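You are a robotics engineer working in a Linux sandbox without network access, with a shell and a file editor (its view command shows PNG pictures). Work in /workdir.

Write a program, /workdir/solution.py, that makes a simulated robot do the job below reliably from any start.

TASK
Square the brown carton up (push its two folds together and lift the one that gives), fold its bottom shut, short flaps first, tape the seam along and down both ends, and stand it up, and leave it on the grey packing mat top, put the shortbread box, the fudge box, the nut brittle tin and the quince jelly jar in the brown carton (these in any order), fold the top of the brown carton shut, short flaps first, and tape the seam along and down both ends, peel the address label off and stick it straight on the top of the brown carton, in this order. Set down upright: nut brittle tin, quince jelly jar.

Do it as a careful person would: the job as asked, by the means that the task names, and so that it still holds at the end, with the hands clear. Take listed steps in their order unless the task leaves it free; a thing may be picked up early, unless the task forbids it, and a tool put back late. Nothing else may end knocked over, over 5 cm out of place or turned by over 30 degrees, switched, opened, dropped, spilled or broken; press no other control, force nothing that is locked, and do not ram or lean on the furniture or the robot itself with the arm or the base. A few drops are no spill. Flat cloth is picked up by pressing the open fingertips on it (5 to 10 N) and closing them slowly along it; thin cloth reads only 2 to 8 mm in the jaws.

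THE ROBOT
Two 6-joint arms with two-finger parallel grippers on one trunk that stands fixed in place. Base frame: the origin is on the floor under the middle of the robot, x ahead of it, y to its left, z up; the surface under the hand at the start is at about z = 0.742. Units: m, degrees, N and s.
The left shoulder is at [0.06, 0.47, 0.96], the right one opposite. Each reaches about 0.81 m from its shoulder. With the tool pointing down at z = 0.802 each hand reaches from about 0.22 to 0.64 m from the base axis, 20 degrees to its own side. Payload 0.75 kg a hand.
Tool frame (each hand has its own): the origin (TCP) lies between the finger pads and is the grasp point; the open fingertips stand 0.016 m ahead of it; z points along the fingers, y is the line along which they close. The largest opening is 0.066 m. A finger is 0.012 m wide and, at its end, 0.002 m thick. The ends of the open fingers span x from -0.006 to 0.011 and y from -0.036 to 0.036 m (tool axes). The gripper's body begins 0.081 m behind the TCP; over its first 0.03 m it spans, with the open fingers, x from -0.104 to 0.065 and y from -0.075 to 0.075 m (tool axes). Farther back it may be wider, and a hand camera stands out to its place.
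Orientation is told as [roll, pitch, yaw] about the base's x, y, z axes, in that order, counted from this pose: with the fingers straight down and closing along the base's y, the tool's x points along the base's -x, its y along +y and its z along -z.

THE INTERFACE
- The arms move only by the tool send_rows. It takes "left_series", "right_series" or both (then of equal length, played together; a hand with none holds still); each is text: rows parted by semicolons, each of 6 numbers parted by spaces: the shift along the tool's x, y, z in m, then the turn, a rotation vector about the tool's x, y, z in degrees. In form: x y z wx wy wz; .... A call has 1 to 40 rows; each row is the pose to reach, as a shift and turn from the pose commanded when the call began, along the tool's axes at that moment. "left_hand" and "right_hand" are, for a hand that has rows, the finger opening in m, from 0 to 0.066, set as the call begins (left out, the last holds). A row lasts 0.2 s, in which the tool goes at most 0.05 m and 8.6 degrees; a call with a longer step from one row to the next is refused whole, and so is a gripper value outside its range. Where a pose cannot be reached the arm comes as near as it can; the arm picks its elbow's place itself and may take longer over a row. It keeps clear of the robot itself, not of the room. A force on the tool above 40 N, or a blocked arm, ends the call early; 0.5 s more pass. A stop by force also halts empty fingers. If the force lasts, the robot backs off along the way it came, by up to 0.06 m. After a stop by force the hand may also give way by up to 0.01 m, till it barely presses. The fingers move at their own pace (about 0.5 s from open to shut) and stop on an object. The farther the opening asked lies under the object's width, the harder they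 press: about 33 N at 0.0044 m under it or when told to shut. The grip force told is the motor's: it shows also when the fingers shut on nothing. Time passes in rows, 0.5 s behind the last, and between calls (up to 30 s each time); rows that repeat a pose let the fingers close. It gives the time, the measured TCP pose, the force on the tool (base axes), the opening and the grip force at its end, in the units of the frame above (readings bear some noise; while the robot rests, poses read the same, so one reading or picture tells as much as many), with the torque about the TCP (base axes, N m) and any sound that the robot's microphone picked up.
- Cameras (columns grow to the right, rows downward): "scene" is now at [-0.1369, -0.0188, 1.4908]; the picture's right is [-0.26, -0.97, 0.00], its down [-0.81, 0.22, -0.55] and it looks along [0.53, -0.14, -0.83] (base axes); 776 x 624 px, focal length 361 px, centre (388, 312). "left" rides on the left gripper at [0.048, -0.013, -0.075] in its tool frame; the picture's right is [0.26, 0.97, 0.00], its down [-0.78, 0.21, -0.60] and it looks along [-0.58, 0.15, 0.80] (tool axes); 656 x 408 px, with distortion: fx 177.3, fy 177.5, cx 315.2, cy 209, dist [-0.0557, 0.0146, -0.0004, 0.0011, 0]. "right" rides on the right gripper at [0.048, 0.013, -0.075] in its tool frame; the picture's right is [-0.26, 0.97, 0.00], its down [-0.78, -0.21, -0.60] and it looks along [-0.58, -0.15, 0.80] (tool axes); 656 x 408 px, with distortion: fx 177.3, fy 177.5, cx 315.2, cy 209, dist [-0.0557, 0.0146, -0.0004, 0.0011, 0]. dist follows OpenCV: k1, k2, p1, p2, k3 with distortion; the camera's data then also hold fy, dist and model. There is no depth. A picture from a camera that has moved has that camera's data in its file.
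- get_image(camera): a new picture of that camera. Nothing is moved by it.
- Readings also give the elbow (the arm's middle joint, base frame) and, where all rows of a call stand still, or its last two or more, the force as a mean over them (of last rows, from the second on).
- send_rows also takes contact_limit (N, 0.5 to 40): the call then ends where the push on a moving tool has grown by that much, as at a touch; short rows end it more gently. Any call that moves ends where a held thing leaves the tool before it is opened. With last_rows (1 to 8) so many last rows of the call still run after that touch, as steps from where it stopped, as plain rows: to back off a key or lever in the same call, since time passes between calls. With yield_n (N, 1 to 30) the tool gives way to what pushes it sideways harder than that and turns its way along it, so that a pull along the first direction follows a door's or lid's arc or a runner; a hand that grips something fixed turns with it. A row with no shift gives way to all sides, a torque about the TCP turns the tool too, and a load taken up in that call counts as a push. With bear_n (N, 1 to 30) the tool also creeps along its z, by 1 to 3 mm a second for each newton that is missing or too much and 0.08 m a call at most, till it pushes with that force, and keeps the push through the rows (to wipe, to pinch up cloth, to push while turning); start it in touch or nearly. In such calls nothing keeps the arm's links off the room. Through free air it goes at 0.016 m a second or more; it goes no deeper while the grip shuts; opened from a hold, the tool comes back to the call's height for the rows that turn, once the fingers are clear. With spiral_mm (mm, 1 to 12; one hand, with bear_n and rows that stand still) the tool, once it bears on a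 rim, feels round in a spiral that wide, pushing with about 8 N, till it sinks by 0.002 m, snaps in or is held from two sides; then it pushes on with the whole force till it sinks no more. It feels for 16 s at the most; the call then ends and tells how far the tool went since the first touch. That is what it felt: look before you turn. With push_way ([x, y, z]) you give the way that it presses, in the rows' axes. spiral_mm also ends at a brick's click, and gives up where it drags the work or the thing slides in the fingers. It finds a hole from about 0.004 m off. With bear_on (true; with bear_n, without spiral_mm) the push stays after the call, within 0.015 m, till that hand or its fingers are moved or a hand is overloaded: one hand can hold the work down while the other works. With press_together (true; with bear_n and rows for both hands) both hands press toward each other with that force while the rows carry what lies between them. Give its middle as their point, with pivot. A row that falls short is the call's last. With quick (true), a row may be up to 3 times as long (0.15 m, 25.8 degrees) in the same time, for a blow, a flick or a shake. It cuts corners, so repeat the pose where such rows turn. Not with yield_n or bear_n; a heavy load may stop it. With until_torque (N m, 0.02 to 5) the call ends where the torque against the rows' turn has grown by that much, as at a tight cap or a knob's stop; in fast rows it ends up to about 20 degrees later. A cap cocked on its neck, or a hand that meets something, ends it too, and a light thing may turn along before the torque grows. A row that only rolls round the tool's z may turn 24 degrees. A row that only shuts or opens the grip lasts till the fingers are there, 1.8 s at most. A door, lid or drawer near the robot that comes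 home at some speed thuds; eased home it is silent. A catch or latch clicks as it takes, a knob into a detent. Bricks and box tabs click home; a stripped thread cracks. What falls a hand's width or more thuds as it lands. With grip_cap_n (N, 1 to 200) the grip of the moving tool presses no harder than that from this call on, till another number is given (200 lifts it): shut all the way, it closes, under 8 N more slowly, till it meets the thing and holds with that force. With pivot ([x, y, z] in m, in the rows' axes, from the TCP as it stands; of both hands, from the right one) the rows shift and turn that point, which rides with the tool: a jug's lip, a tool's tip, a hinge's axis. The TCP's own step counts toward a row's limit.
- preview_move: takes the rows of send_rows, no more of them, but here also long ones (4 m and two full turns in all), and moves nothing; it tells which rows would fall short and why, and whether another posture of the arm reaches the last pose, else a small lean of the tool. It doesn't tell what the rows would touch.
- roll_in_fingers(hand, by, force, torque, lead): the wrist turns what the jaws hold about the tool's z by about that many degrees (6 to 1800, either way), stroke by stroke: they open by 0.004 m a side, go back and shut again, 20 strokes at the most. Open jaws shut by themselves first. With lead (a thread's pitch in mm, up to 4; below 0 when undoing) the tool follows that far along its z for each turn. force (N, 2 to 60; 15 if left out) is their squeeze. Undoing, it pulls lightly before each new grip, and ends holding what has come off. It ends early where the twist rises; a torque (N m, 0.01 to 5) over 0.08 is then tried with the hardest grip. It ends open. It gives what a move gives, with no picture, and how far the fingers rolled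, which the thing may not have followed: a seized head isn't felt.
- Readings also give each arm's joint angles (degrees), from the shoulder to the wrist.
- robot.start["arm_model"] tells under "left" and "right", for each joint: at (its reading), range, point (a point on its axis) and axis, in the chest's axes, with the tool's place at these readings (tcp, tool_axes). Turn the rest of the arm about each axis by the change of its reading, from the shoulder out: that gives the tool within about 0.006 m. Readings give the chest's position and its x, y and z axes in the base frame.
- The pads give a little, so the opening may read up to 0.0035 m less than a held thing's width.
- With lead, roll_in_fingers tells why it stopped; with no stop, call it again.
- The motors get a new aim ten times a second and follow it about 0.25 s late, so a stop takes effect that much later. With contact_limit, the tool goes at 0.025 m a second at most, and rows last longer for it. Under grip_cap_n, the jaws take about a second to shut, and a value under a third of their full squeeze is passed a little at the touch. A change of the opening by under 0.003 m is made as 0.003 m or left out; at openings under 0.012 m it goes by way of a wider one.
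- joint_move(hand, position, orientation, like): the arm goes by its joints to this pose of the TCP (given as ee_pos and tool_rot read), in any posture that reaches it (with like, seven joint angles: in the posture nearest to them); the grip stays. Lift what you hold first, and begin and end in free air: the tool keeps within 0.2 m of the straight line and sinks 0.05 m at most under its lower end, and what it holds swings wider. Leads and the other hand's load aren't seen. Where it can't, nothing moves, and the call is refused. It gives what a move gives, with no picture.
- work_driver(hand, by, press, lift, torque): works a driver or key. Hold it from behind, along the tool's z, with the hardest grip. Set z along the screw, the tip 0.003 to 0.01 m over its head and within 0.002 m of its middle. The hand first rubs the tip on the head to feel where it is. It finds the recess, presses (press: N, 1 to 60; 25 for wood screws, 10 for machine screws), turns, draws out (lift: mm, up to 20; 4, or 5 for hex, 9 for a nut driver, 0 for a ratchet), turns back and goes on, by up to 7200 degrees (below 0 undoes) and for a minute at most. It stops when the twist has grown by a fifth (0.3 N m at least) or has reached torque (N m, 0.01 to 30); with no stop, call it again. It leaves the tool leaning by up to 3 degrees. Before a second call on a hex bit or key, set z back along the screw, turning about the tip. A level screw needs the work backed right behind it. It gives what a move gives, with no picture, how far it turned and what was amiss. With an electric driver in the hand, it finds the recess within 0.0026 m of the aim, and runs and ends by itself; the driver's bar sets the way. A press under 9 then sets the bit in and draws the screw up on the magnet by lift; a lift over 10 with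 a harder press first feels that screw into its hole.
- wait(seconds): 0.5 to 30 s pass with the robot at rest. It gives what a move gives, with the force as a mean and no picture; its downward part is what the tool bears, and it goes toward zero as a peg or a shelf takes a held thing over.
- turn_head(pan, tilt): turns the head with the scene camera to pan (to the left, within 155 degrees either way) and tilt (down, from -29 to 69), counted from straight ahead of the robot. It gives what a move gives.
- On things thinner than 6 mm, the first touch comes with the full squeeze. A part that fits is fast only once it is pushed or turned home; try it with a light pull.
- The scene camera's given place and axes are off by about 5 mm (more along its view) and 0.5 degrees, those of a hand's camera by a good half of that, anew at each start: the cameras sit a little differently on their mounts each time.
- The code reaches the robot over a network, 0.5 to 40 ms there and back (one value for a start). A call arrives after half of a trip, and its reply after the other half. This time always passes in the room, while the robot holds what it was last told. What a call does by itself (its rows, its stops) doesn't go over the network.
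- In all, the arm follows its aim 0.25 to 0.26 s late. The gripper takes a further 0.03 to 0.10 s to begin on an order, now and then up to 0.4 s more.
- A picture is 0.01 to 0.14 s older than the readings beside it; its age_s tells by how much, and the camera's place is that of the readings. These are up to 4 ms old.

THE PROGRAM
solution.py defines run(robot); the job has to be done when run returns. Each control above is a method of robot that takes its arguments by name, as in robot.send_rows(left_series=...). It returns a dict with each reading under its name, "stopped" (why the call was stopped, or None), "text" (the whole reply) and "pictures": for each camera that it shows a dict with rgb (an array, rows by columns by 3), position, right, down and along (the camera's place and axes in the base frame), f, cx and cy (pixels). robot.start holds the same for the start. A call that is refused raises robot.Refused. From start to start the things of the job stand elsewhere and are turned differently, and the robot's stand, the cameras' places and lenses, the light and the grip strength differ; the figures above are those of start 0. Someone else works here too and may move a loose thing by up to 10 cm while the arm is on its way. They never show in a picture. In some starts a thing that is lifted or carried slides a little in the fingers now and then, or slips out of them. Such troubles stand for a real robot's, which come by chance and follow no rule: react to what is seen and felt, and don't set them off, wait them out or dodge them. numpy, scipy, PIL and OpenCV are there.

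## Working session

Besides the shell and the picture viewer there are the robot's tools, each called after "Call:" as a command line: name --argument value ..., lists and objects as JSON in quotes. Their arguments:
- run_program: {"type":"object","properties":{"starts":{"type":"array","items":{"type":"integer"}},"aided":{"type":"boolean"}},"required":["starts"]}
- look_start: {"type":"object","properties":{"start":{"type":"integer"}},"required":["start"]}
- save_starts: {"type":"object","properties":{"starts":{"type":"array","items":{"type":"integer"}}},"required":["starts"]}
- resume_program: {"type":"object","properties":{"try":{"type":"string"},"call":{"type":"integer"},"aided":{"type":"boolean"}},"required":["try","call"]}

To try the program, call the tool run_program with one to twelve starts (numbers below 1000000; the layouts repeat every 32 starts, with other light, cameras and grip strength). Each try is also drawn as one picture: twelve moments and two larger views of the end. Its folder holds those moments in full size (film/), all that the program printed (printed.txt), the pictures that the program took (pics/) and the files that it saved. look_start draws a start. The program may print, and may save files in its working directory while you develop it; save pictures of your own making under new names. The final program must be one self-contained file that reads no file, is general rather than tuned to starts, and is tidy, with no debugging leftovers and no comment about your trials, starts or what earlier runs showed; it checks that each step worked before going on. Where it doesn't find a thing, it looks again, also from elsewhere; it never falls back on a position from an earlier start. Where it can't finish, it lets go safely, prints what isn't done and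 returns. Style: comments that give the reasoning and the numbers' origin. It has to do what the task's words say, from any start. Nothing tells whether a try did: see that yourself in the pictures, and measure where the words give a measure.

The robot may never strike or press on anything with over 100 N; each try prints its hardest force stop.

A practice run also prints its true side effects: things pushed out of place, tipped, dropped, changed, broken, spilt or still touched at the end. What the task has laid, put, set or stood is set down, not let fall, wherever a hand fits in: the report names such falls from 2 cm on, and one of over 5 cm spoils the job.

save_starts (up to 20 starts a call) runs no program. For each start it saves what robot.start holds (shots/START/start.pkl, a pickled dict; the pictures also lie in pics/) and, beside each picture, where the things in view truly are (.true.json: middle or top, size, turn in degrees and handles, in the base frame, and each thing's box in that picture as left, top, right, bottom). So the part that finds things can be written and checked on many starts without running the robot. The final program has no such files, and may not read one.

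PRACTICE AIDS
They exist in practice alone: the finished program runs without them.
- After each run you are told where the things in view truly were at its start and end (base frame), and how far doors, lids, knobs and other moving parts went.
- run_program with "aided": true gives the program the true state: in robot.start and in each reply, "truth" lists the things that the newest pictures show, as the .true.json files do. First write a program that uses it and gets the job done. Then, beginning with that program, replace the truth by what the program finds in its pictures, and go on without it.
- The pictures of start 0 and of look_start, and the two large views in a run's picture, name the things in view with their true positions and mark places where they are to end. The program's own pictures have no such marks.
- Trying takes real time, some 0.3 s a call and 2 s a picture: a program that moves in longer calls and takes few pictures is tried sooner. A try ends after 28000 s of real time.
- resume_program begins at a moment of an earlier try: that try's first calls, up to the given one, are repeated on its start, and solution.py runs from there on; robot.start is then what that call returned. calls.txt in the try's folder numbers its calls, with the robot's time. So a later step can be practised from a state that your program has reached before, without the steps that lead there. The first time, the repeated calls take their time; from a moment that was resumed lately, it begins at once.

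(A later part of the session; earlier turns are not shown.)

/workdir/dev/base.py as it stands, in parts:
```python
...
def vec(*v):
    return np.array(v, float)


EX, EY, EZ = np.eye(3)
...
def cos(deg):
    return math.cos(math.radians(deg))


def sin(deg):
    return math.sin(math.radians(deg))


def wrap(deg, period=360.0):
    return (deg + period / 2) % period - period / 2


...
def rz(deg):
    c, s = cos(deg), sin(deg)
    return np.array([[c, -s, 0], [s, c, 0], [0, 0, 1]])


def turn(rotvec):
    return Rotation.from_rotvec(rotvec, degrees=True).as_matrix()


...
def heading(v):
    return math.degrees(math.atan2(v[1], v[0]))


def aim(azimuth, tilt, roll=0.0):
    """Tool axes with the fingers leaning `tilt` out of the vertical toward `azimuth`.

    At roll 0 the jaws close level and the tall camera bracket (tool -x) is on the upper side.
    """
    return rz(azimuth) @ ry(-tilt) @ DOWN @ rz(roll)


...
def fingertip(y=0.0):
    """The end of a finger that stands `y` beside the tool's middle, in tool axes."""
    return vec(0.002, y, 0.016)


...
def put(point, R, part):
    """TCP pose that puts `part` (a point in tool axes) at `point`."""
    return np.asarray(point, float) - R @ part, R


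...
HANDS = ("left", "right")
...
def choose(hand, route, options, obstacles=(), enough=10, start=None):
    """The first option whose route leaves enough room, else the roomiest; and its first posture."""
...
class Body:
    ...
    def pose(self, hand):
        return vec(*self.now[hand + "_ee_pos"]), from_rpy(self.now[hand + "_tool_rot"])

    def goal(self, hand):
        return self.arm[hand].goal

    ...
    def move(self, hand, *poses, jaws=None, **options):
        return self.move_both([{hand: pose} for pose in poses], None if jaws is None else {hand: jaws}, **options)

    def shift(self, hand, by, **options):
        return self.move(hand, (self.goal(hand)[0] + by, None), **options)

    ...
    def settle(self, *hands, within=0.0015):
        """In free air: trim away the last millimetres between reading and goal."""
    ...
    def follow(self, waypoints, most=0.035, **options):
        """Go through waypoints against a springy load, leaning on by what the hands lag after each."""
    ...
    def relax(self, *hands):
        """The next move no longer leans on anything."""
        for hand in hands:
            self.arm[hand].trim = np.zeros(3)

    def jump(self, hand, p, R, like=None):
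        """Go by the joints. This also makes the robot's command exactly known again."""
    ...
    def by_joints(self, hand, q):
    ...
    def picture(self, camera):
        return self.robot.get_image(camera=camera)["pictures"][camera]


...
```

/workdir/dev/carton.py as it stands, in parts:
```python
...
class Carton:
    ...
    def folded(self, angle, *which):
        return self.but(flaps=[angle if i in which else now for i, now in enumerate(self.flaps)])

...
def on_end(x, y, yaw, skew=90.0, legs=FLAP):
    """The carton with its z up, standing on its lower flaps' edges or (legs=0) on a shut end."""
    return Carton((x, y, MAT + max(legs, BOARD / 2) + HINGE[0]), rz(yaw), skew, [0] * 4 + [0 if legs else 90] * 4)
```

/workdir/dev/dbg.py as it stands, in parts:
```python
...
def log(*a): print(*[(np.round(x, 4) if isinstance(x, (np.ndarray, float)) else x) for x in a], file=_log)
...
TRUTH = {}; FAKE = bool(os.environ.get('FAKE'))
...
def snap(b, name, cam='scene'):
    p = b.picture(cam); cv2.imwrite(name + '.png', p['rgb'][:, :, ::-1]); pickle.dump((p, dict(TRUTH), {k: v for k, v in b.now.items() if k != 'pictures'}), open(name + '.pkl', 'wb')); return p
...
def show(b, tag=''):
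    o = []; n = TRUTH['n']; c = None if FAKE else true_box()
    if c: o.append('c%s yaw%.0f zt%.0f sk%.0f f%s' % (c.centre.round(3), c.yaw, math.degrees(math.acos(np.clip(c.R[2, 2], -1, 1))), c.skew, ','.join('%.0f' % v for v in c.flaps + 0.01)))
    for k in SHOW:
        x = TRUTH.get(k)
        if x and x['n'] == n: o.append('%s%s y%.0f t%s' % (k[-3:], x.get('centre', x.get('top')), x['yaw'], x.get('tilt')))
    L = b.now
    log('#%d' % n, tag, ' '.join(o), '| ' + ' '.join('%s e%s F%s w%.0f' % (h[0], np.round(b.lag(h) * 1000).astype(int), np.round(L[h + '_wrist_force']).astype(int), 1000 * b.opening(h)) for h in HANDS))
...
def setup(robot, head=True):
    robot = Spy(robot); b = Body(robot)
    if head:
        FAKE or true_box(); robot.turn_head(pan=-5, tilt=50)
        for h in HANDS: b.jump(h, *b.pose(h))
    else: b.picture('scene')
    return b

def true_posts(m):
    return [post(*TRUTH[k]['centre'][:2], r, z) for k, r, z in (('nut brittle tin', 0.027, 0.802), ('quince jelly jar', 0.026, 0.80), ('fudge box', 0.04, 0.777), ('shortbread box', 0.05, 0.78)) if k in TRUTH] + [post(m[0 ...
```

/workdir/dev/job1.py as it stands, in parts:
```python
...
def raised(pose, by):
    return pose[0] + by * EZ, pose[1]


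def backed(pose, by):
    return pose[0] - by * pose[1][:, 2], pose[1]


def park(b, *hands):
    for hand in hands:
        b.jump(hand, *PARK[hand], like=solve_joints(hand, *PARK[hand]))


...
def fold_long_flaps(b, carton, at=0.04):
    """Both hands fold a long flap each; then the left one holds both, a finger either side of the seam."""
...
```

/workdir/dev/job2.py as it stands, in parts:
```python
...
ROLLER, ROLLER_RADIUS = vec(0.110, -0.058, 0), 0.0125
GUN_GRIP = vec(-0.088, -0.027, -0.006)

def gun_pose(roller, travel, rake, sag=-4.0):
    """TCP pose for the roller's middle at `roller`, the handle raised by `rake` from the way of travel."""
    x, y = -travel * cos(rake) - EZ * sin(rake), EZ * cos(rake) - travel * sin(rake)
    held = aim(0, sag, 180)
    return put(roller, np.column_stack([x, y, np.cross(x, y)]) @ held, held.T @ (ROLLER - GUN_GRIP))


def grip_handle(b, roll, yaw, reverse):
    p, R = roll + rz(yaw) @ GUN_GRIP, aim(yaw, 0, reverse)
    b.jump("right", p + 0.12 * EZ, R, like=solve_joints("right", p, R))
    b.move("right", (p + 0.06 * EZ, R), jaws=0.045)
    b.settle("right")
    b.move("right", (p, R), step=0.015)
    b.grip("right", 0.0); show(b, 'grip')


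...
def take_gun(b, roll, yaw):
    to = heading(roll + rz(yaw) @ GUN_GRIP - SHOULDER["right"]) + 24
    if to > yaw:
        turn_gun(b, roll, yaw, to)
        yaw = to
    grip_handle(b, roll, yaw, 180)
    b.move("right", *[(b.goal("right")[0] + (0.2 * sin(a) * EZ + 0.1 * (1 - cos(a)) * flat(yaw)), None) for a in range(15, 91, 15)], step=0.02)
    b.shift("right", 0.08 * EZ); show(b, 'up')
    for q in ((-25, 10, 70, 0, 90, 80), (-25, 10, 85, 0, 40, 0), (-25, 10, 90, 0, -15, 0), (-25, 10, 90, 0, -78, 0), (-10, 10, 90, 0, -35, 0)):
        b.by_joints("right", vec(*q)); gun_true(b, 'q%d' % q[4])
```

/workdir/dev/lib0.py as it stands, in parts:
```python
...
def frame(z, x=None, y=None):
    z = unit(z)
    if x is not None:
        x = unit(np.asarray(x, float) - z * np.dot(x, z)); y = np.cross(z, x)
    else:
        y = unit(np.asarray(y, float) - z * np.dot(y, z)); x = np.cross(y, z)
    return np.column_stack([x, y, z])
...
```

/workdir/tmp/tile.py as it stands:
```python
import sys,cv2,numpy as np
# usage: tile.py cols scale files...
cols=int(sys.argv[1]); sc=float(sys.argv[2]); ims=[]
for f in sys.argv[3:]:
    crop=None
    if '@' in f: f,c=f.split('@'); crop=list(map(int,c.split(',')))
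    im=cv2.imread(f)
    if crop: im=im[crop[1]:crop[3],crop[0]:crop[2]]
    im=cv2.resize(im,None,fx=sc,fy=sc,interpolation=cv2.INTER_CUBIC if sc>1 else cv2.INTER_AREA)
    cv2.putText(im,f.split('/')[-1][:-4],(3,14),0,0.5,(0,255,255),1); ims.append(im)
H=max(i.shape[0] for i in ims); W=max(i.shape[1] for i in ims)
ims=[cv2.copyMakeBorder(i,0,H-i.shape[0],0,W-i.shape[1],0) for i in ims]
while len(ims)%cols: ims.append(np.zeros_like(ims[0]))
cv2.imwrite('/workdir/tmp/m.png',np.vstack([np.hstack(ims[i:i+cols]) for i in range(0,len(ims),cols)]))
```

View /workdir/tmp/m.png

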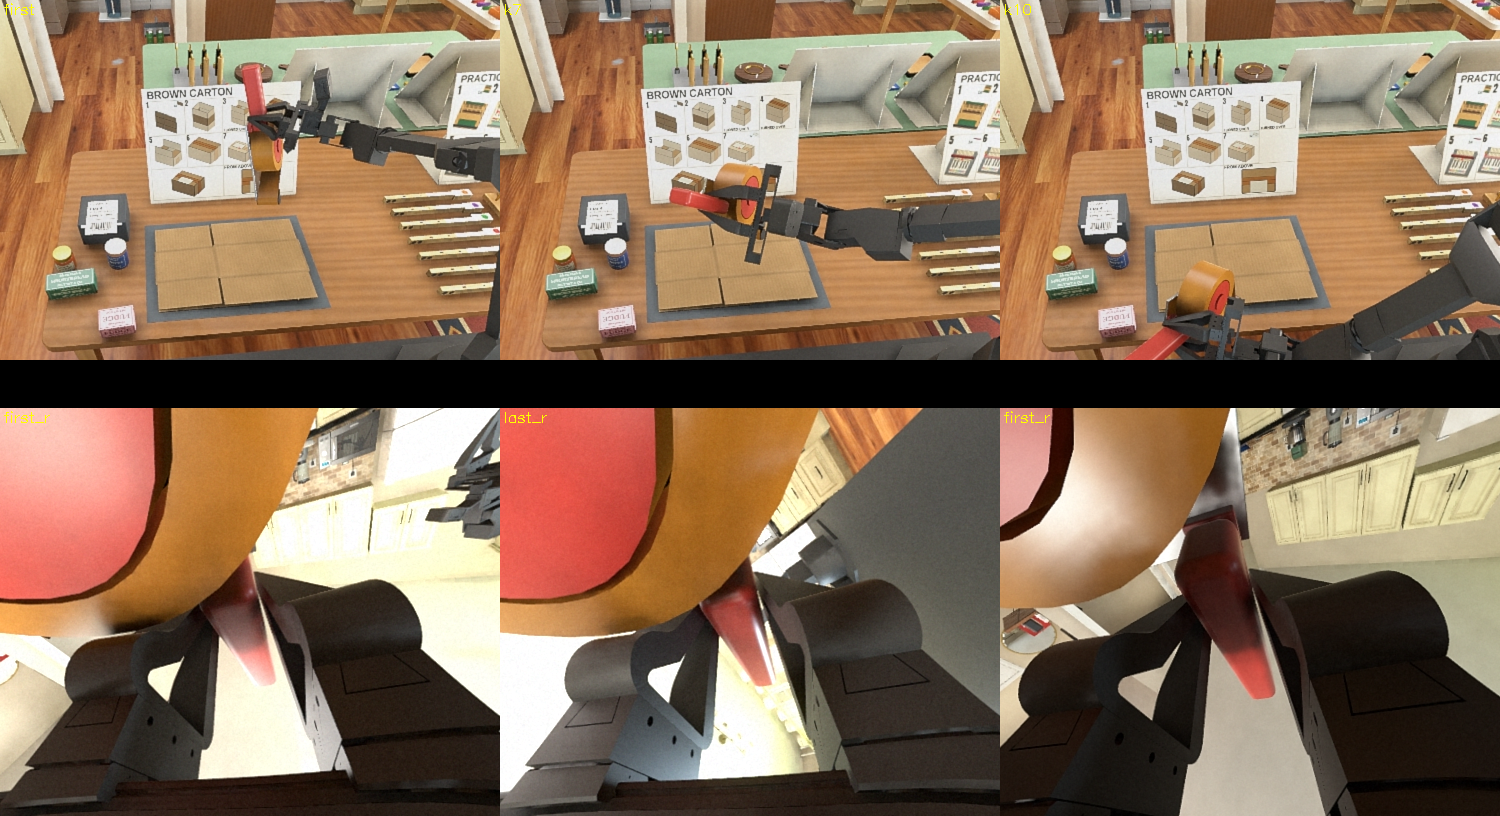

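```bash
cd /workdir && python3 - <<'EOF'
s=open('/workdir/dev/job2.py').read()
s=s[:s.index('    for q in ((-25')]
s+='''    for q in ((-25, 10, 70, 0, 90, 80), (-25, 10, 85, 0, 40, 0), (-25, 10, 90, 0, -15, 0), (-25, 10, 90, 0, -85, 0), (-10, 10, 90, 0, -35, 0)):
        b.by_joints("right", vec(*q))
'''
a=s.index('def gun_pose'); z=s.index('def grip_handle')
s=s[:a]+'''def relative(frame, pose):
    return frame[1].T @ (pose[0] - frame[0]), frame[1].T @ pose[1]


def placed(frame, pose):
    return frame[0] + frame[1] @ pose[0], frame[1] @ pose[1]


GUN_HOLD = (GUN_GRIP, aim(0, -17, 180))  # the tool in the gun's frame


def gun_pose(roller, travel, rake):
    """The gun with its roller's middle at `roller` and its handle raised by `rake` from the way of travel."""
    x, y = -travel * cos(rake) - EZ * sin(rake), EZ * cos(rake) - travel * sin(rake)
    return put(roller, np.column_stack([x, y, np.cross(x, y)]), ROLLER)


'''+s[z:]
open('/workdir/dev/job2.py','w').write(s)
open('/workdir/dev/dbg.py','a').write('''
def true_gun(b, prior, name=None):
    if FAKE: return prior
    snap(b, name) if name else b.picture('scene')
    g = TRUTH['red tape gun']
    if g['n'] != TRUTH['n']: log('gun STALE'); return prior
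    c, h = vec(*g['centre']), vec(*g['handles'][0])
    def res(w):
        R = turn(w) @ prior[1]
        return np.r_[1000 * (R @ vec(0.0938, 0.0169, 0) - (c - h)), wrap(heading(R[:, 0]) - g['yaw']) * math.hypot(*R[:2, 0]), math.degrees(math.acos(np.clip(R[2, 2], -1, 1))) - g['tilt'], 0.05 * w]
    R = turn(least_squares(res, np.zeros(3)).x) @ prior[1]
    return c + R @ vec(0.0305, 0.009, 0), R
''')
EOF
cat > dev/e15.py <<'EOF'


look = true_carton
def news():
    n = TRUTH['n']
    for k, x in TRUTH.items():
        if k != 'n' and x['n'] == n and ('tape' in k and 'gun' not in k): log('   ', k, {a: v for a, v in x.items() if a not in ('name', 'box', 'n')})
def run(robot):
    b = setup(robot, False); m = (0.46, -0.16); posts = true_posts(m)
    park(b, *HANDS)
    try:
        c = look(b, on_end(0.428, -0.145, -26, 87).folded(100, 1, 3)); show(b, 'F')
        fold_long_flaps(b, c, 0.04)
        c = look(b, c); t = c.R[:, 0] * -np.sign(c.R[0, 0]); top = c.centre + 0.053 * EZ; RL = b.goal('left')[1]
        b.move('left', put(top + 0.07 * t + 0.004 * EZ, RL, fingertip()), step=0.008); show(b, 'astride')
        b.follow([{'left': put(top + 0.07 * t - 0.002 * EZ, RL, fingertip())}])
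        b.relax('right'); b.move('right', raised(backed(b.goal('right'), 0.08), 0.03)); show(b, 'right off')
        b.follow([{'left': put(top + 0.07 * t - 0.002 * EZ, RL, fingertip())}] * 2)
        park(b, 'right'); snap(b, 'held'); show(b, 'held')
        g = TRUTH['red tape gun']; take_gun(b, vec(*g['centre']) + rz(g['yaw']) @ vec(0.0305, 0.009, 0), g['yaw'])
        c = look(b, c); t = c.R[:, 0] * -np.sign(c.R[0, 0]); top = c.centre + 0.053 * EZ; hold = [GUN_HOLD]
        def at(s, z, rake): return placed(gun_pose(top + s * t + z * EZ, t, rake), hold[0])
        def measure(name=None):
            tool_now = b.pose('right'); g = true_gun(b, placed(tool_now, relative(hold[0], (np.zeros(3), np.eye(3)))), name); hold[0] = relative(g, tool_now)
            r = g[0] + g[1] @ ROLLER - top; show(b, 'roller s%.4f side%.4f z%.4f' % (r @ t, r @ np.cross(EZ, t), r[2])); news()
        e = 0.114 + ROLLER_RADIUS
        def tape(): return [at(-e - 0.04, 0.04, 90), at(-e - 0.025, -0.045, 95), at(-e, -0.045, 95), at(-e, 0, 95), at(-0.114, 0.012, 85), at(-0.08, 0.012, 60), at(0.114, 0.012, 40), at(e, 0, 25), at(e, -0.05, 25)]
        _, q = choose('right', tape, [()], [c.folded(90, 0, 1, 2, 3)])
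        b.jump('right', *tape()[0], like=q); b.move('right', tape()[0]); b.settle('right'); measure()
        b.move('right', tape()[1]); b.settle('right'); measure(); b.move('right', tape()[1]); b.settle('right'); measure('t0'); snap(b, 't0l', 'left')
        for k, w in enumerate(((-e - 0.005, -0.045, 95), (-e + 0.008, -0.045, 95), (-e + 0.008, -0.02, 95), (-e + 0.006, 0, 92), (-0.114, 0.006, 85), (-0.08, 0.004, 70), (-0.04, 0.004, 55), (0.0, 0.004, 50))):
            b.move('right', at(*w), step=0.006, swing=3); measure('u%d' % k)
        snap(b, 'u_l', 'left')
    except Stuck as e: log('STUCK', e)
EOF
./mk job1 job2 e15 && python3 dev/fake.py 4 && cut -c1-170 tmp/fake/log.txt | grep -E 'room|STUCK'
```

```text
fake 4 ok: calls 52 time 76
l hold_both_flaps room 16 (50, 180) [ 42  28  69  34  42 134]
r fold_a_long_flap room 16 (0, 55, 180) [ 23 -22 135  61  38  98]
r tape room 24 () [  9  27  83 -60 -66  58]
```

Call:
resume_program --try "runs/030_start4" --call 167 --aided true

```text
start 4: the program ran to its end; ended at 304 s after 72 calls; force stops 0; side effects: parcel back bottom is still touched; parcel front bottom is still touched; parcel gun is still touched; picture: runs/033_start4/film.png
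truly, at the start (base frame, m): grey packing mat top top [0.46, -0.16, 0.741], turned -90.0 degrees; shortbread box middle [0.419, 0.221, 0.76], turned -85.0 degrees; brown carton inside top [0.415, -0.085, 0.82], turned -90.0 degrees; fudge box middle [0.31, 0.113, 0.758], turned 94.0 degrees; nut brittle tin middle [0.491, 0.116, 0.771], turned -117.0 degrees; quince jelly jar middle [0.486, 0.243, 0.769], turned -96.0 degrees; address label middle [0.58, 0.15, 0.815], turned -90.0 degrees; brown carton left bottom flap middle [0.375, -0.05, 0.75], turned to 0.0 degrees (shut 90.0, open 0.0); brown carton front bottom flap middle [0.371, -0.085, 0.743], turned to 0.0 degrees (shut 90.0, open 0.0); brown carton back bottom flap middle [0.371, -0.235, 0.752], turned to 0.0 degrees (shut 90.0, open 0.0); brown carton left wall middle [0.46, -0.05, 0.75], turned to 2.0 degrees (shut 90.0, open 0.0); brown carton back wall middle [0.46, -0.235, 0.752], turned to 178.0 degrees (shut 90.0, open 0.0); label feeder middle [0.606, 0.15, 0.777], turned -90.0 degrees; brown carton left top flap middle [0.545, -0.05, 0.75], turned to 0.0 degrees (shut 90.0, open 0.0); brown carton front top flap middle [0.549, -0.085, 0.743], turned to 0.0 degrees (shut 90.0, open 0.0)
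truly, at the end (base frame, m): brown carton middle [0.32, -0.226, 0.866], turned -45.0 degrees; shortbread box middle [0.419, 0.221, 0.76], turned -85.0 degrees; brown carton inside top [0.374, -0.172, 0.912], turned -45.0 degrees; fudge box middle [0.31, 0.113, 0.758], turned 94.0 degrees; nut brittle tin middle [0.491, 0.116, 0.771], turned -117.0 degrees; quince jelly jar middle [0.486, 0.243, 0.769], turned -96.0 degrees; address label middle [0.58, 0.15, 0.815], turned -90.0 degrees; brown carton left bottom flap middle [0.321, -0.119, 0.906], turned to 102.2 degrees (shut 90.0, open 0.0); brown carton back bottom flap middle [0.4, -0.144, 0.918], turned to 90.9 degrees (shut 90.0, open 0.0); red tape gun middle [0.337, -0.134, 1.072], turned -44.0 degrees; brown carton left wall middle [0.295, -0.092, 0.867], turned to 90.7 degrees (shut 90.0, open 0.0); brown carton back wall middle [0.427, -0.116, 0.868], turned to 89.3 degrees (shut 90.0, open 0.0); brown carton front bottom flap middle [0.347, -0.2, 0.917], turned to 90.1 degrees (shut 90.0, open 0.0); brown carton left top flap middle [0.295, -0.092, 0.782], turned to -0.0 degrees (shut 90.0, open 0.0); brown carton front top flap middle [0.326, -0.22, 0.778], turned to 11.7 degrees (shut 90.0, open 0.0); label feeder middle [0.606, 0.15, 0.777], turned -90.0 degrees
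truly, parts that move: brown carton left bottom flap turns from 90 (shut) to 0 (open) degrees: 0 at the start, 0 to 172 on the way, 102.2 at the end; brown carton front bottom flap turns from 90 (shut) to 0 (open) degrees: 0 at the start, -2.5 to 90.7 on the way, 90.1 at the end; brown carton back bottom flap turns from 90 (shut) to 0 (open) degrees: 0 at the start, -1.4 to 91.2 on the way, 90.9 at the end; brown carton left wall turns from 90 (shut) to 0 (open) degrees: 2 at the start, 2 to 91 on the way, 90.7 at the end; brown carton back wall turns from 90 (shut) to 0 (open) degrees: 178 at the start, 89 to 178 on the way, 89.3 at the end; brown carton left top flap turns from 90 (shut) to 0 (open) degrees: 0 at the start, 0 to 0 on the way, -0 at the end; brown carton front top flap turns from 90 (shut) to 0 (open) degrees: 0 at the start, -0.1 to 12.2 on the way, 11.7 at the end; brown carton right bottom flap turns from 90 (shut) to 0 (open) degrees: 52.6 at the start, 52.5 to 172 on the way, 104 at the end
```

```bash
cd /workdir && ./lg 60 200
```

```text
== runs/033_start4
#4 F c[ 0.428 -0.145  0.868] yaw-26 zt0 sk87 f1,104,-1,103,1,0,0,0 | l e[ 0  0 -6] F[ 2  0 -1] w55 r e[ 2  1 -4] F[4 2 1] w50
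l hold_both_flaps room 16 (50, 180) [ 42  28  69  34  42 134]
r fold_a_long_flap room 16 (0, 55, 180) [  23  -23  135 -119  -38  -82]
#7 beside c[ 0.429 -0.145  0.868] yaw-27 zt0 sk87 f3,104,3,103,1,0,1,0 | l e[ 4  3 -1] F[-4  7  1] w66 r e[ 2 -2  0] F[-4 -4  0] w0
#8 follow c[ 0.435 -0.143  0.868] yaw-30 zt0 sk87 f8,104,7,103,1,0,1,0 | l e[17 13  0] F[-3  9  0] w65 r e[ 3 -3  0] F[-5 -6  0] w0
#9 follow c[ 0.436 -0.146  0.868] yaw-32 zt0 sk87 f21,104,15,103,1,0,1,0 | l e[20 15  1] F[-2 12  1] w65 r e[ 2 -1  1] F[-6 -8  1] w0
#10 follow c[ 0.428 -0.155  0.868] yaw-37 zt0 sk90 f39,104,29,102,1,0,0,0 | l e[14  8  2] F[ 0 12  3] w65 r e[-1 -2 -2] F[-9 -9  1] w0
#11 follow c[ 0.429 -0.156  0.868] yaw-37 zt0 sk88 f53,104,43,102,2,0,-0,0 | l e[15  7  3] F[ 0 11  4] w65 r e[2 1 2] F[-7 -8  4] w0
#12 follow c[ 0.423 -0.161  0.868] yaw-38 zt0 sk90 f68,104,59,102,5,0,-1,0 | l e[6 3 3] F[1 9 5] w65 r e[1 1 2] F[-3 -7  4] w0
#13 follow c[ 0.421 -0.163  0.868] yaw-39 zt0 sk91 f79,104,80,102,5,0,-1,0 | l e[-11  -8   1] F[-2  5  6] w66 r e[1 0 2] F[ 1 -2  6] w0
#14 follow c[ 0.423 -0.161  0.868] yaw-38 zt0 sk91 f83,104,85,102,4,0,2,0 | l e[-21 -14   7] F[-4  7 11] w66 r e[-3  6 10] F[-1  0 13] w0
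#15 follow c[ 0.426 -0.159  0.868] yaw-39 zt0 sk91 f90,104,91,103,1,0,4,0 | l e[-17 -12   1] F[-9  6  8] w66 r e[0 2 3] F[-1  0 13] w0
#18 astride c[ 0.421 -0.144  0.873] yaw-36 zt3 sk91 f90,104,91,104,-0,0,4,0 | l e[38 21  2] F[ 11 -10   1] w65 r e[-1  4  5] F[-1  1 18] w0
#19 follow c[ 0.401 -0.154  0.868] yaw-43 zt0 sk91 f91,104,91,106,5,0,4,0 | l e[26 15  4] F[ 1  3 12] w65 r e[-1  3  1] F[ 1  1 12] w0
#20 right off c[ 0.401 -0.154  0.868] yaw-43 zt0 sk91 f91,104,91,108,5,0,4,0 | l e[25 14  5] F[ 1  4 13] w65 r e[ 0  0 -1] F[4 2 0] w0
#21 follow c[ 0.391 -0.164  0.867] yaw-43 zt1 sk91 f90,104,91,103,11,0,4,0 | l e[15  5  4] F[ 5  2 11] w65 r e[-1  0 -1] F[ 4  4 -1] w0
#22 follow c[ 0.379 -0.17   0.867] yaw-44 zt1 sk91 f90,104,91,102,12,0,4,0 | l e[4 0 4] F[ 5 -2 10] w65 r e[-1  0 -1] F[ 4  3 -1] w0
#24 held c[ 0.377 -0.171  0.867] yaw-44 zt1 sk91 f90,104,91,102,12,0,4,0 | l e[ 2 -1  4] F[ 6 -1 10] w65 r e[-1  0 -8] F[ 1  0 -4] w0
#28 grip c[ 0.377 -0.17   0.867] yaw-44 zt1 sk91 f90,104,91,102,12,0,4,0 | l e[ 2 -1  4] F[ 6 -1 11] w65 r e[2 0 0] F[2 0 6] w22
#31 turned c[ 0.377 -0.17   0.867] yaw-44 zt1 sk91 f90,104,91,102,12,0,4,0 | l e[ 2 -1  4] F[ 5  0 11] w65 r e[ 2 -2  0] F[-1  0 -4] w45
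#35 grip c[ 0.376 -0.171  0.867] yaw-45 zt1 sk91 f90,104,91,102,12,0,4,0 | l e[ 1 -1  4] F[ 6  0 10] w65 r e[1 0 0] F[0 0 7] w22
#37 up c[ 0.376 -0.171  0.867] yaw-44 zt1 sk91 f90,104,91,102,12,0,4,0 | l e[1 0 4] F[ 4  1 11] w65 r e[-1  0 -7] F[-8 -1 -7] w22
r tape room 23 () [  5   2 119 -45 -62  39]
#49 roller s-0.1615 side0.0082 z0.0412 c[ 0.375 -0.171  0.867] yaw-45 zt1 sk91 f90,104,91,102,12,0,4,0 | l e[ 0 -1  4] F[ 4  2 10] w65 r e[ 1 -1  0] F[-4  0 -3] w22
#51 roller s-0.1452 side0.0063 z-0.0435 c[ 0.375 -0.171  0.867] yaw-45 zt1 sk91 f90,104,91,102,12,0,4,0 | l e[ 0 -1  4] F[ 4  2 11] w65 r e[0 1 1] F[ 0  1 -1] w22
#54 roller s-0.1501 side0.0030 z-0.0439 c[ 0.375 -0.171  0.867] yaw-45 zt1 sk91 f90,104,91,102,12,0,4,0 | l e[ 0 -1  4] F[ 4  1 11] w65 r e[ 0  0 -1] F[  6   0 -10] w22
#57 roller s-0.1291 side0.0043 z-0.0430 c[ 0.375 -0.171  0.867] yaw-45 zt1 sk91 f90,104,91,102,12,0,4,0 | l e[ 0 -1  4] F[4 2 9] w65 r e[ 1 -1 -1] F[ 6  1 -8] w22
#59 roller s-0.1267 side0.0052 z-0.0438 c[ 0.375 -0.171  0.867] yaw-45 zt1 sk91 f90,104,91,102,12,0,4,0 | l e[ 0 -1  4] F[ 4  2 11] w65 r e[ 3 -6  1] F[ 8  0 -9] w22
#61 roller s-0.1272 side0.0015 z-0.0193 c[ 0.375 -0.171  0.867] yaw-45 zt1 sk91 f90,104,91,102,12,0,4,0 | l e[ 0 -1  4] F[ 3  2 11] w65 r e[ 2 -4  1] F[  2  -1 -10] w22
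#63 roller s-0.1250 side0.0031 z0.0025 c[ 0.375 -0.171  0.867] yaw-45 zt1 sk91 f90,104,91,102,12,0,4,0 | l e[ 0 -1  4] F[ 4  2 10] w65 r e[ 2 -2  1] F[ 1 -1 -8] w22
#65 roller s-0.1190 side0.0044 z0.0091 c[ 0.375 -0.171  0.867] yaw-45 zt1 sk91 f90,104,91,102,12,0,4,0 | l e[ 0 -1  4] F[ 4  2 10] w65 r e[ 2 -3  1] F[ 6  1 -6] w22
TEXT 66 heard: rip
#67 roller s-0.0792 side-0.0005 z0.0128 c[ 0.374 -0.171  0.867] yaw-45 zt0 sk91 f90,104,91,102,12,0,4,0 | l e[-1 -1  3] F[ 4  0 10] w65 r e[ 0 -1  4] F[ 5  2 -4] w22
#69 roller s-0.0376 side0.0024 z0.0133 c[ 0.374 -0.171  0.867] yaw-45 zt1 sk91 f90,104,91,102,12,0,4,0 | l e[-1 -1  3] F[ 4  0 10] w65 r e[-1  0  5] F[ 4  3 -4] w22
TEXT 70 heard: snap, rip
#71 roller s-0.0015 side-0.0005 z0.0130 c[ 0.374 -0.171  0.867] yaw-45 zt1 sk91 f90,104,91,102,12,0,4,0 | l e[-1 -1  3] F[ 4  1 10] w65 r e[1 0 6] F[-2 -5 -1] w22
```

```bash
cd /workdir; R=runs/033_start4; python3 tmp/tile.py 4 1.4 $R/held.png@270,150,550,410 $R/t0.png@270,150,550,410 $R/u1.png@270,150,550,410 $R/u4.png@270,150,550,410 $R/u5.png@270,150,550,410 $R/u6.png@270,150,550,410 $R/u7.png@270,150,550,410 $R/u_l.png@190,60,470,320; grep -c . $R/calls.txt; tail -3 $R/calls.txt
```

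```text
239
237 304.2 s send_rows
238 304.2 s get_image
239 304.2 s get_image
```

View /workdir/tmp/m.png

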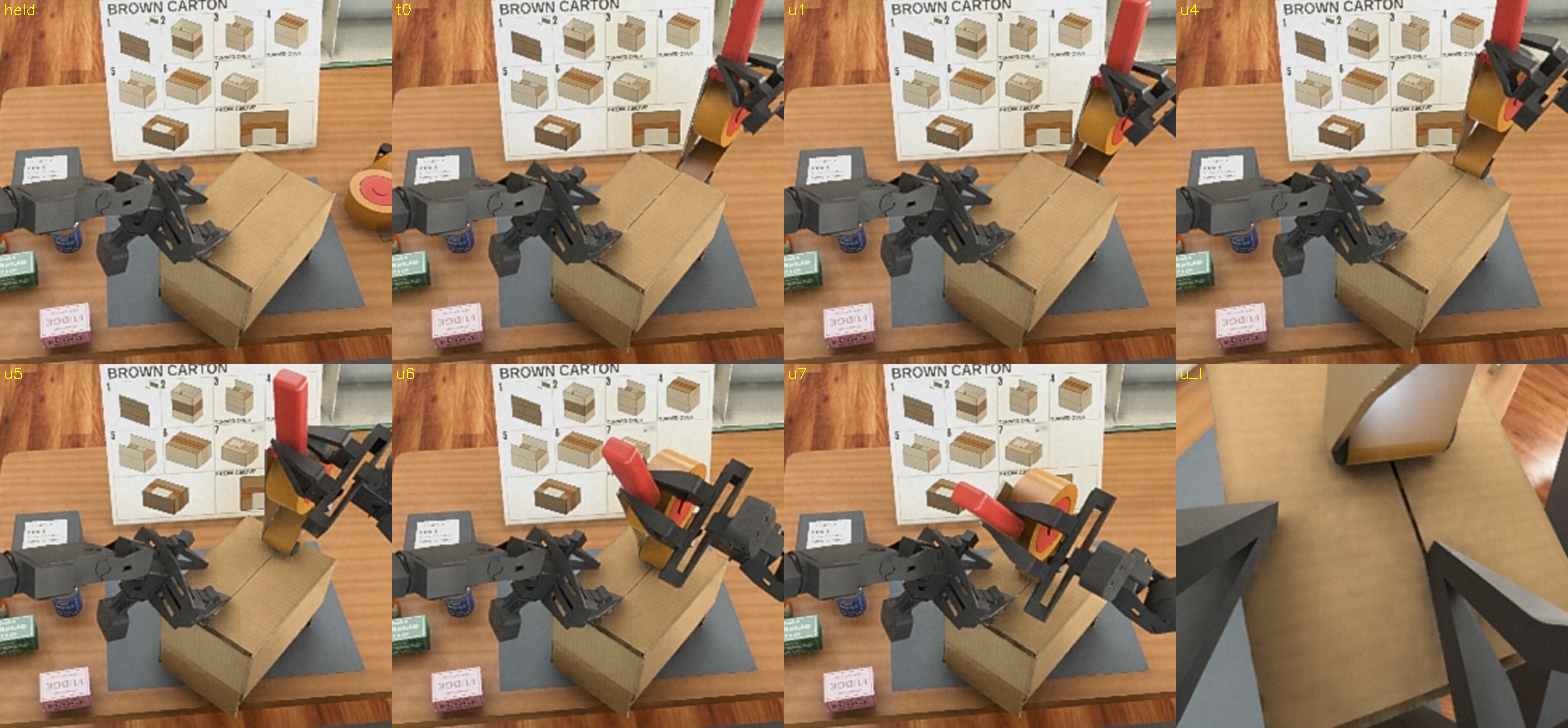

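```bash
cd /workdir
cat > dev/e17.py <<'EOF'


look = true_carton
def run(robot):
    b = setup(robot, False)
    b.shift('right', 0.02 * EZ, step=0.005); snap(b, 'a0'); snap(b, 'a0l', 'left'); show(b)
    b.shift('right', 0.05 * EZ, step=0.005); snap(b, 'a1'); snap(b, 'a1l', 'left'); show(b)
    b.shift('right', vec(-0.05, -0.12, 0.03), step=0.01); snap(b, 'a2'); snap(b, 'a2l', 'left'); show(b)
    log([k for k in TRUTH])
EOF
./mk job1 job2 e17
```

```text
(no output)
```

Call:
resume_program --try "runs/033_start4" --call 239 --aided true

```text
start 4: the program ran to its end; ended at 311 s after 10 calls; force stops 0; side effects: parcel back bottom is still touched; parcel front bottom is still touched; parcel gun is still touched; picture: runs/034_start4/film.png
truly, at the start (base frame, m): grey packing mat top top [0.46, -0.16, 0.741], turned -90.0 degrees; shortbread box middle [0.419, 0.221, 0.76], turned -85.0 degrees; brown carton inside top [0.415, -0.085, 0.82], turned -90.0 degrees; fudge box middle [0.31, 0.113, 0.758], turned 94.0 degrees; nut brittle tin middle [0.491, 0.116, 0.771], turned -117.0 degrees; quince jelly jar middle [0.486, 0.243, 0.769], turned -96.0 degrees; address label middle [0.58, 0.15, 0.815], turned -90.0 degrees; brown carton left bottom flap middle [0.375, -0.05, 0.75], turned to 0.0 degrees (shut 90.0, open 0.0); brown carton front bottom flap middle [0.371, -0.085, 0.743], turned to 0.0 degrees (shut 90.0, open 0.0); brown carton back bottom flap middle [0.371, -0.235, 0.752], turned to 0.0 degrees (shut 90.0, open 0.0); brown carton left wall middle [0.46, -0.05, 0.75], turned to 2.0 degrees (shut 90.0, open 0.0); brown carton back wall middle [0.46, -0.235, 0.752], turned to 178.0 degrees (shut 90.0, open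 0.0); label feeder middle [0.606, 0.15, 0.777], turned -90.0 degrees; brown carton left top flap middle [0.545, -0.05, 0.75], turned to 0.0 degrees (shut 90.0, open 0.0); brown carton front top flap middle [0.549, -0.085, 0.743], turned to 0.0 degrees (shut 90.0, open 0.0)
truly, at the end (base frame, m): brown carton middle [0.308, -0.225, 0.862], turned -50.0 degrees; shortbread box middle [0.419, 0.221, 0.76], turned -85.0 degrees; brown carton inside top [0.365, -0.177, 0.91], turned -50.0 degrees; fudge box middle [0.31, 0.113, 0.758], turned 94.0 degrees; nut brittle tin middle [0.491, 0.116, 0.771], turned -117.0 degrees; quince jelly jar middle [0.486, 0.243, 0.769], turned -96.0 degrees; address label middle [0.58, 0.15, 0.815], turned -90.0 degrees; brown carton left bottom flap middle [0.318, -0.119, 0.903], turned to 102.2 degrees (shut 90.0, open 0.0); brown carton back bottom flap middle [0.395, -0.152, 0.919], turned to 88.1 degrees (shut 90.0, open 0.0); red tape gun middle [0.295, -0.254, 1.162], turned -49.0 degrees; brown carton left wall middle [0.296, -0.089, 0.864], turned to 90.1 degrees (shut 90.0, open 0.0); brown carton front bottom flap middle [0.335, -0.201, 0.916], turned to 87.7 degrees (shut 90.0, open 0.0); brown carton back wall middle [0.426, -0.127, 0.869], turned to 89.9 degrees (shut 90.0, open 0.0); brown carton left top flap middle [0.3, -0.088, 0.779], turned to 0.2 degrees (shut 90.0, open 0.0); brown carton right top flap middle [0.442, -0.26, 0.782], turned to 0.3 degrees (shut 90.0, open 0.0); label feeder middle [0.606, 0.15, 0.777], turned -90.0 degrees
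truly, parts that move: brown carton left bottom flap turns from 90 (shut) to 0 (open) degrees: 0 at the start, 0 to 103.4 on the way, 102.2 at the end; brown carton front bottom flap turns from 90 (shut) to 0 (open) degrees: 0 at the start, 0 to 91 on the way, 87.7 at the end; brown carton back bottom flap turns from 90 (shut) to 0 (open) degrees: 0 at the start, -1.3 to 91.1 on the way, 88.1 at the end; brown carton left wall turns from 90 (shut) to 0 (open) degrees: 2 at the start, 2 to 90.2 on the way, 90.1 at the end; brown carton back wall turns from 90 (shut) to 0 (open) degrees: 178 at the start, 89.8 to 178 on the way, 89.9 at the end; brown carton left top flap turns from 90 (shut) to 0 (open) degrees: 0 at the start, 0 to 0.2 on the way, 0.2 at the end; brown carton front top flap turns from 90 (shut) to 0 (open) degrees: 0 at the start, -6.6 to 21.5 on the way, 21.5 at the end; brown carton right bottom flap turns from 90 (shut) to 0 (open) degrees: 104.2 at the start, 104 to 104.2 on the way, 104 at the end
```

```bash
cd /workdir && ./lg 60 700; R=runs/034_start4; python3 tmp/tile.py 3 1.5 $R/a0.png@270,130,600,410 $R/a1.png@270,130,600,410 $R/a2.png@270,130,600,410 $R/a0l.png@170,0,500,280 $R/a1l.png@170,0,500,280 $R/a2l.png@170,0,500,280
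```

```text
== runs/034_start4
#4  c[ 0.367 -0.176  0.866] yaw-50 zt3 sk90 f88,0,88,102,21,0,0,0 | l e[0 0 0] F[ 4  1 10] w65 r e[ 4  5 -9] F[ 0  1 -9] w22
#7  c[ 0.367 -0.176  0.866] yaw-50 zt3 sk90 f88,0,88,102,21,0,0,0 | l e[0 0 0] F[ 3  1 10] w65 r e[  4   5 -10] F[ 1  2 -8] w22
TEXT 8 heard: snap
#10  c[ 0.367 -0.176  0.866] yaw-50 zt3 sk90 f88,0,88,102,22,0,0,0 | l e[0 0 0] F[ 2  1 10] w65 r e[ 6  4 -9] F[ 4  3 -3] w22
['brown carton', 'shortbread box', 'brown carton inside', 'fudge box', 'nut brittle tin', 'quince jelly jar', 'address label', 'brown carton left bottom flap', 'brown carton back bottom flap', 'red tape gun', 'brown carton left wall', 'brown carton front bottom flap', 'brown carton back wall', 'brown carton right bottom flap', 'brown carton left top flap', 'brown carton back top flap', 'n', 'brown carton front top flap', 'brown carton right top flap']
```

View /workdir/tmp/m.png

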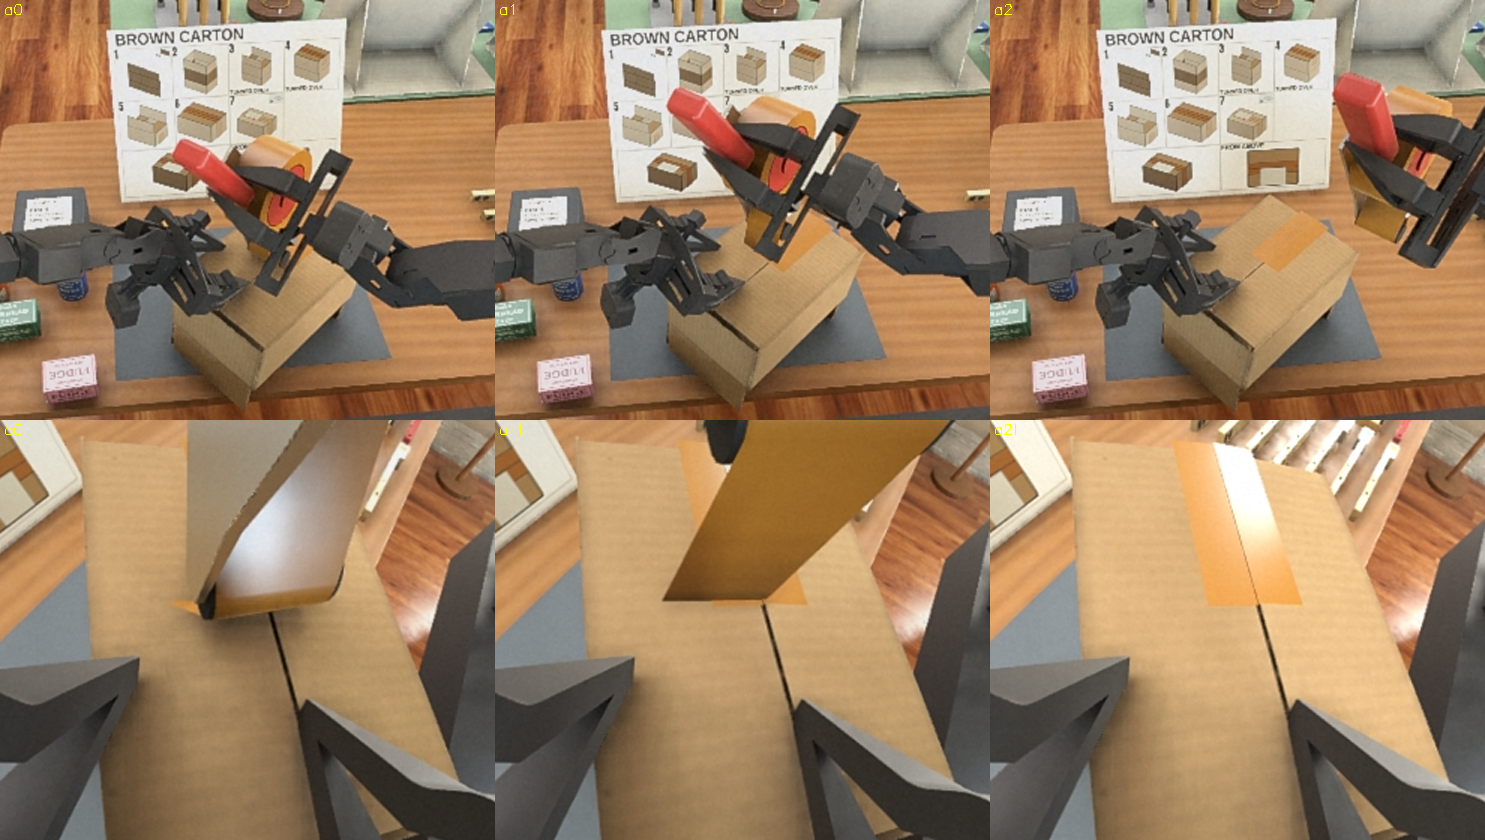

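View /workdir/runs/034_start4/film.png

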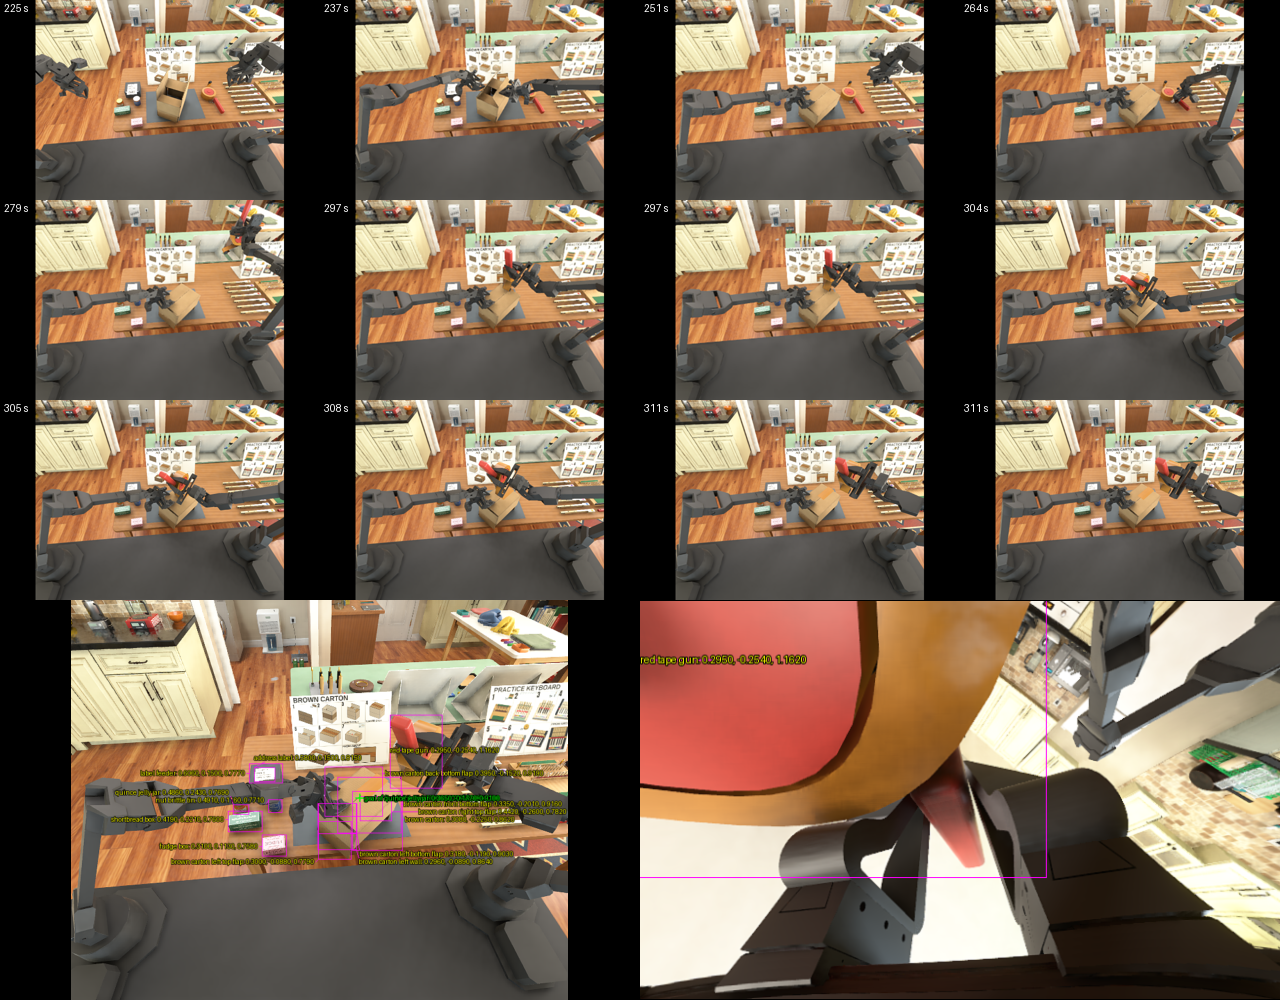

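```bash
cd /workdir && ls runs/034_start4/film | tail -5; cat runs/034_start4/printed.txt | head
```

```text
07_304s.png
08_305s.png
09_308s.png
10_311s.png
11_311s.png
```

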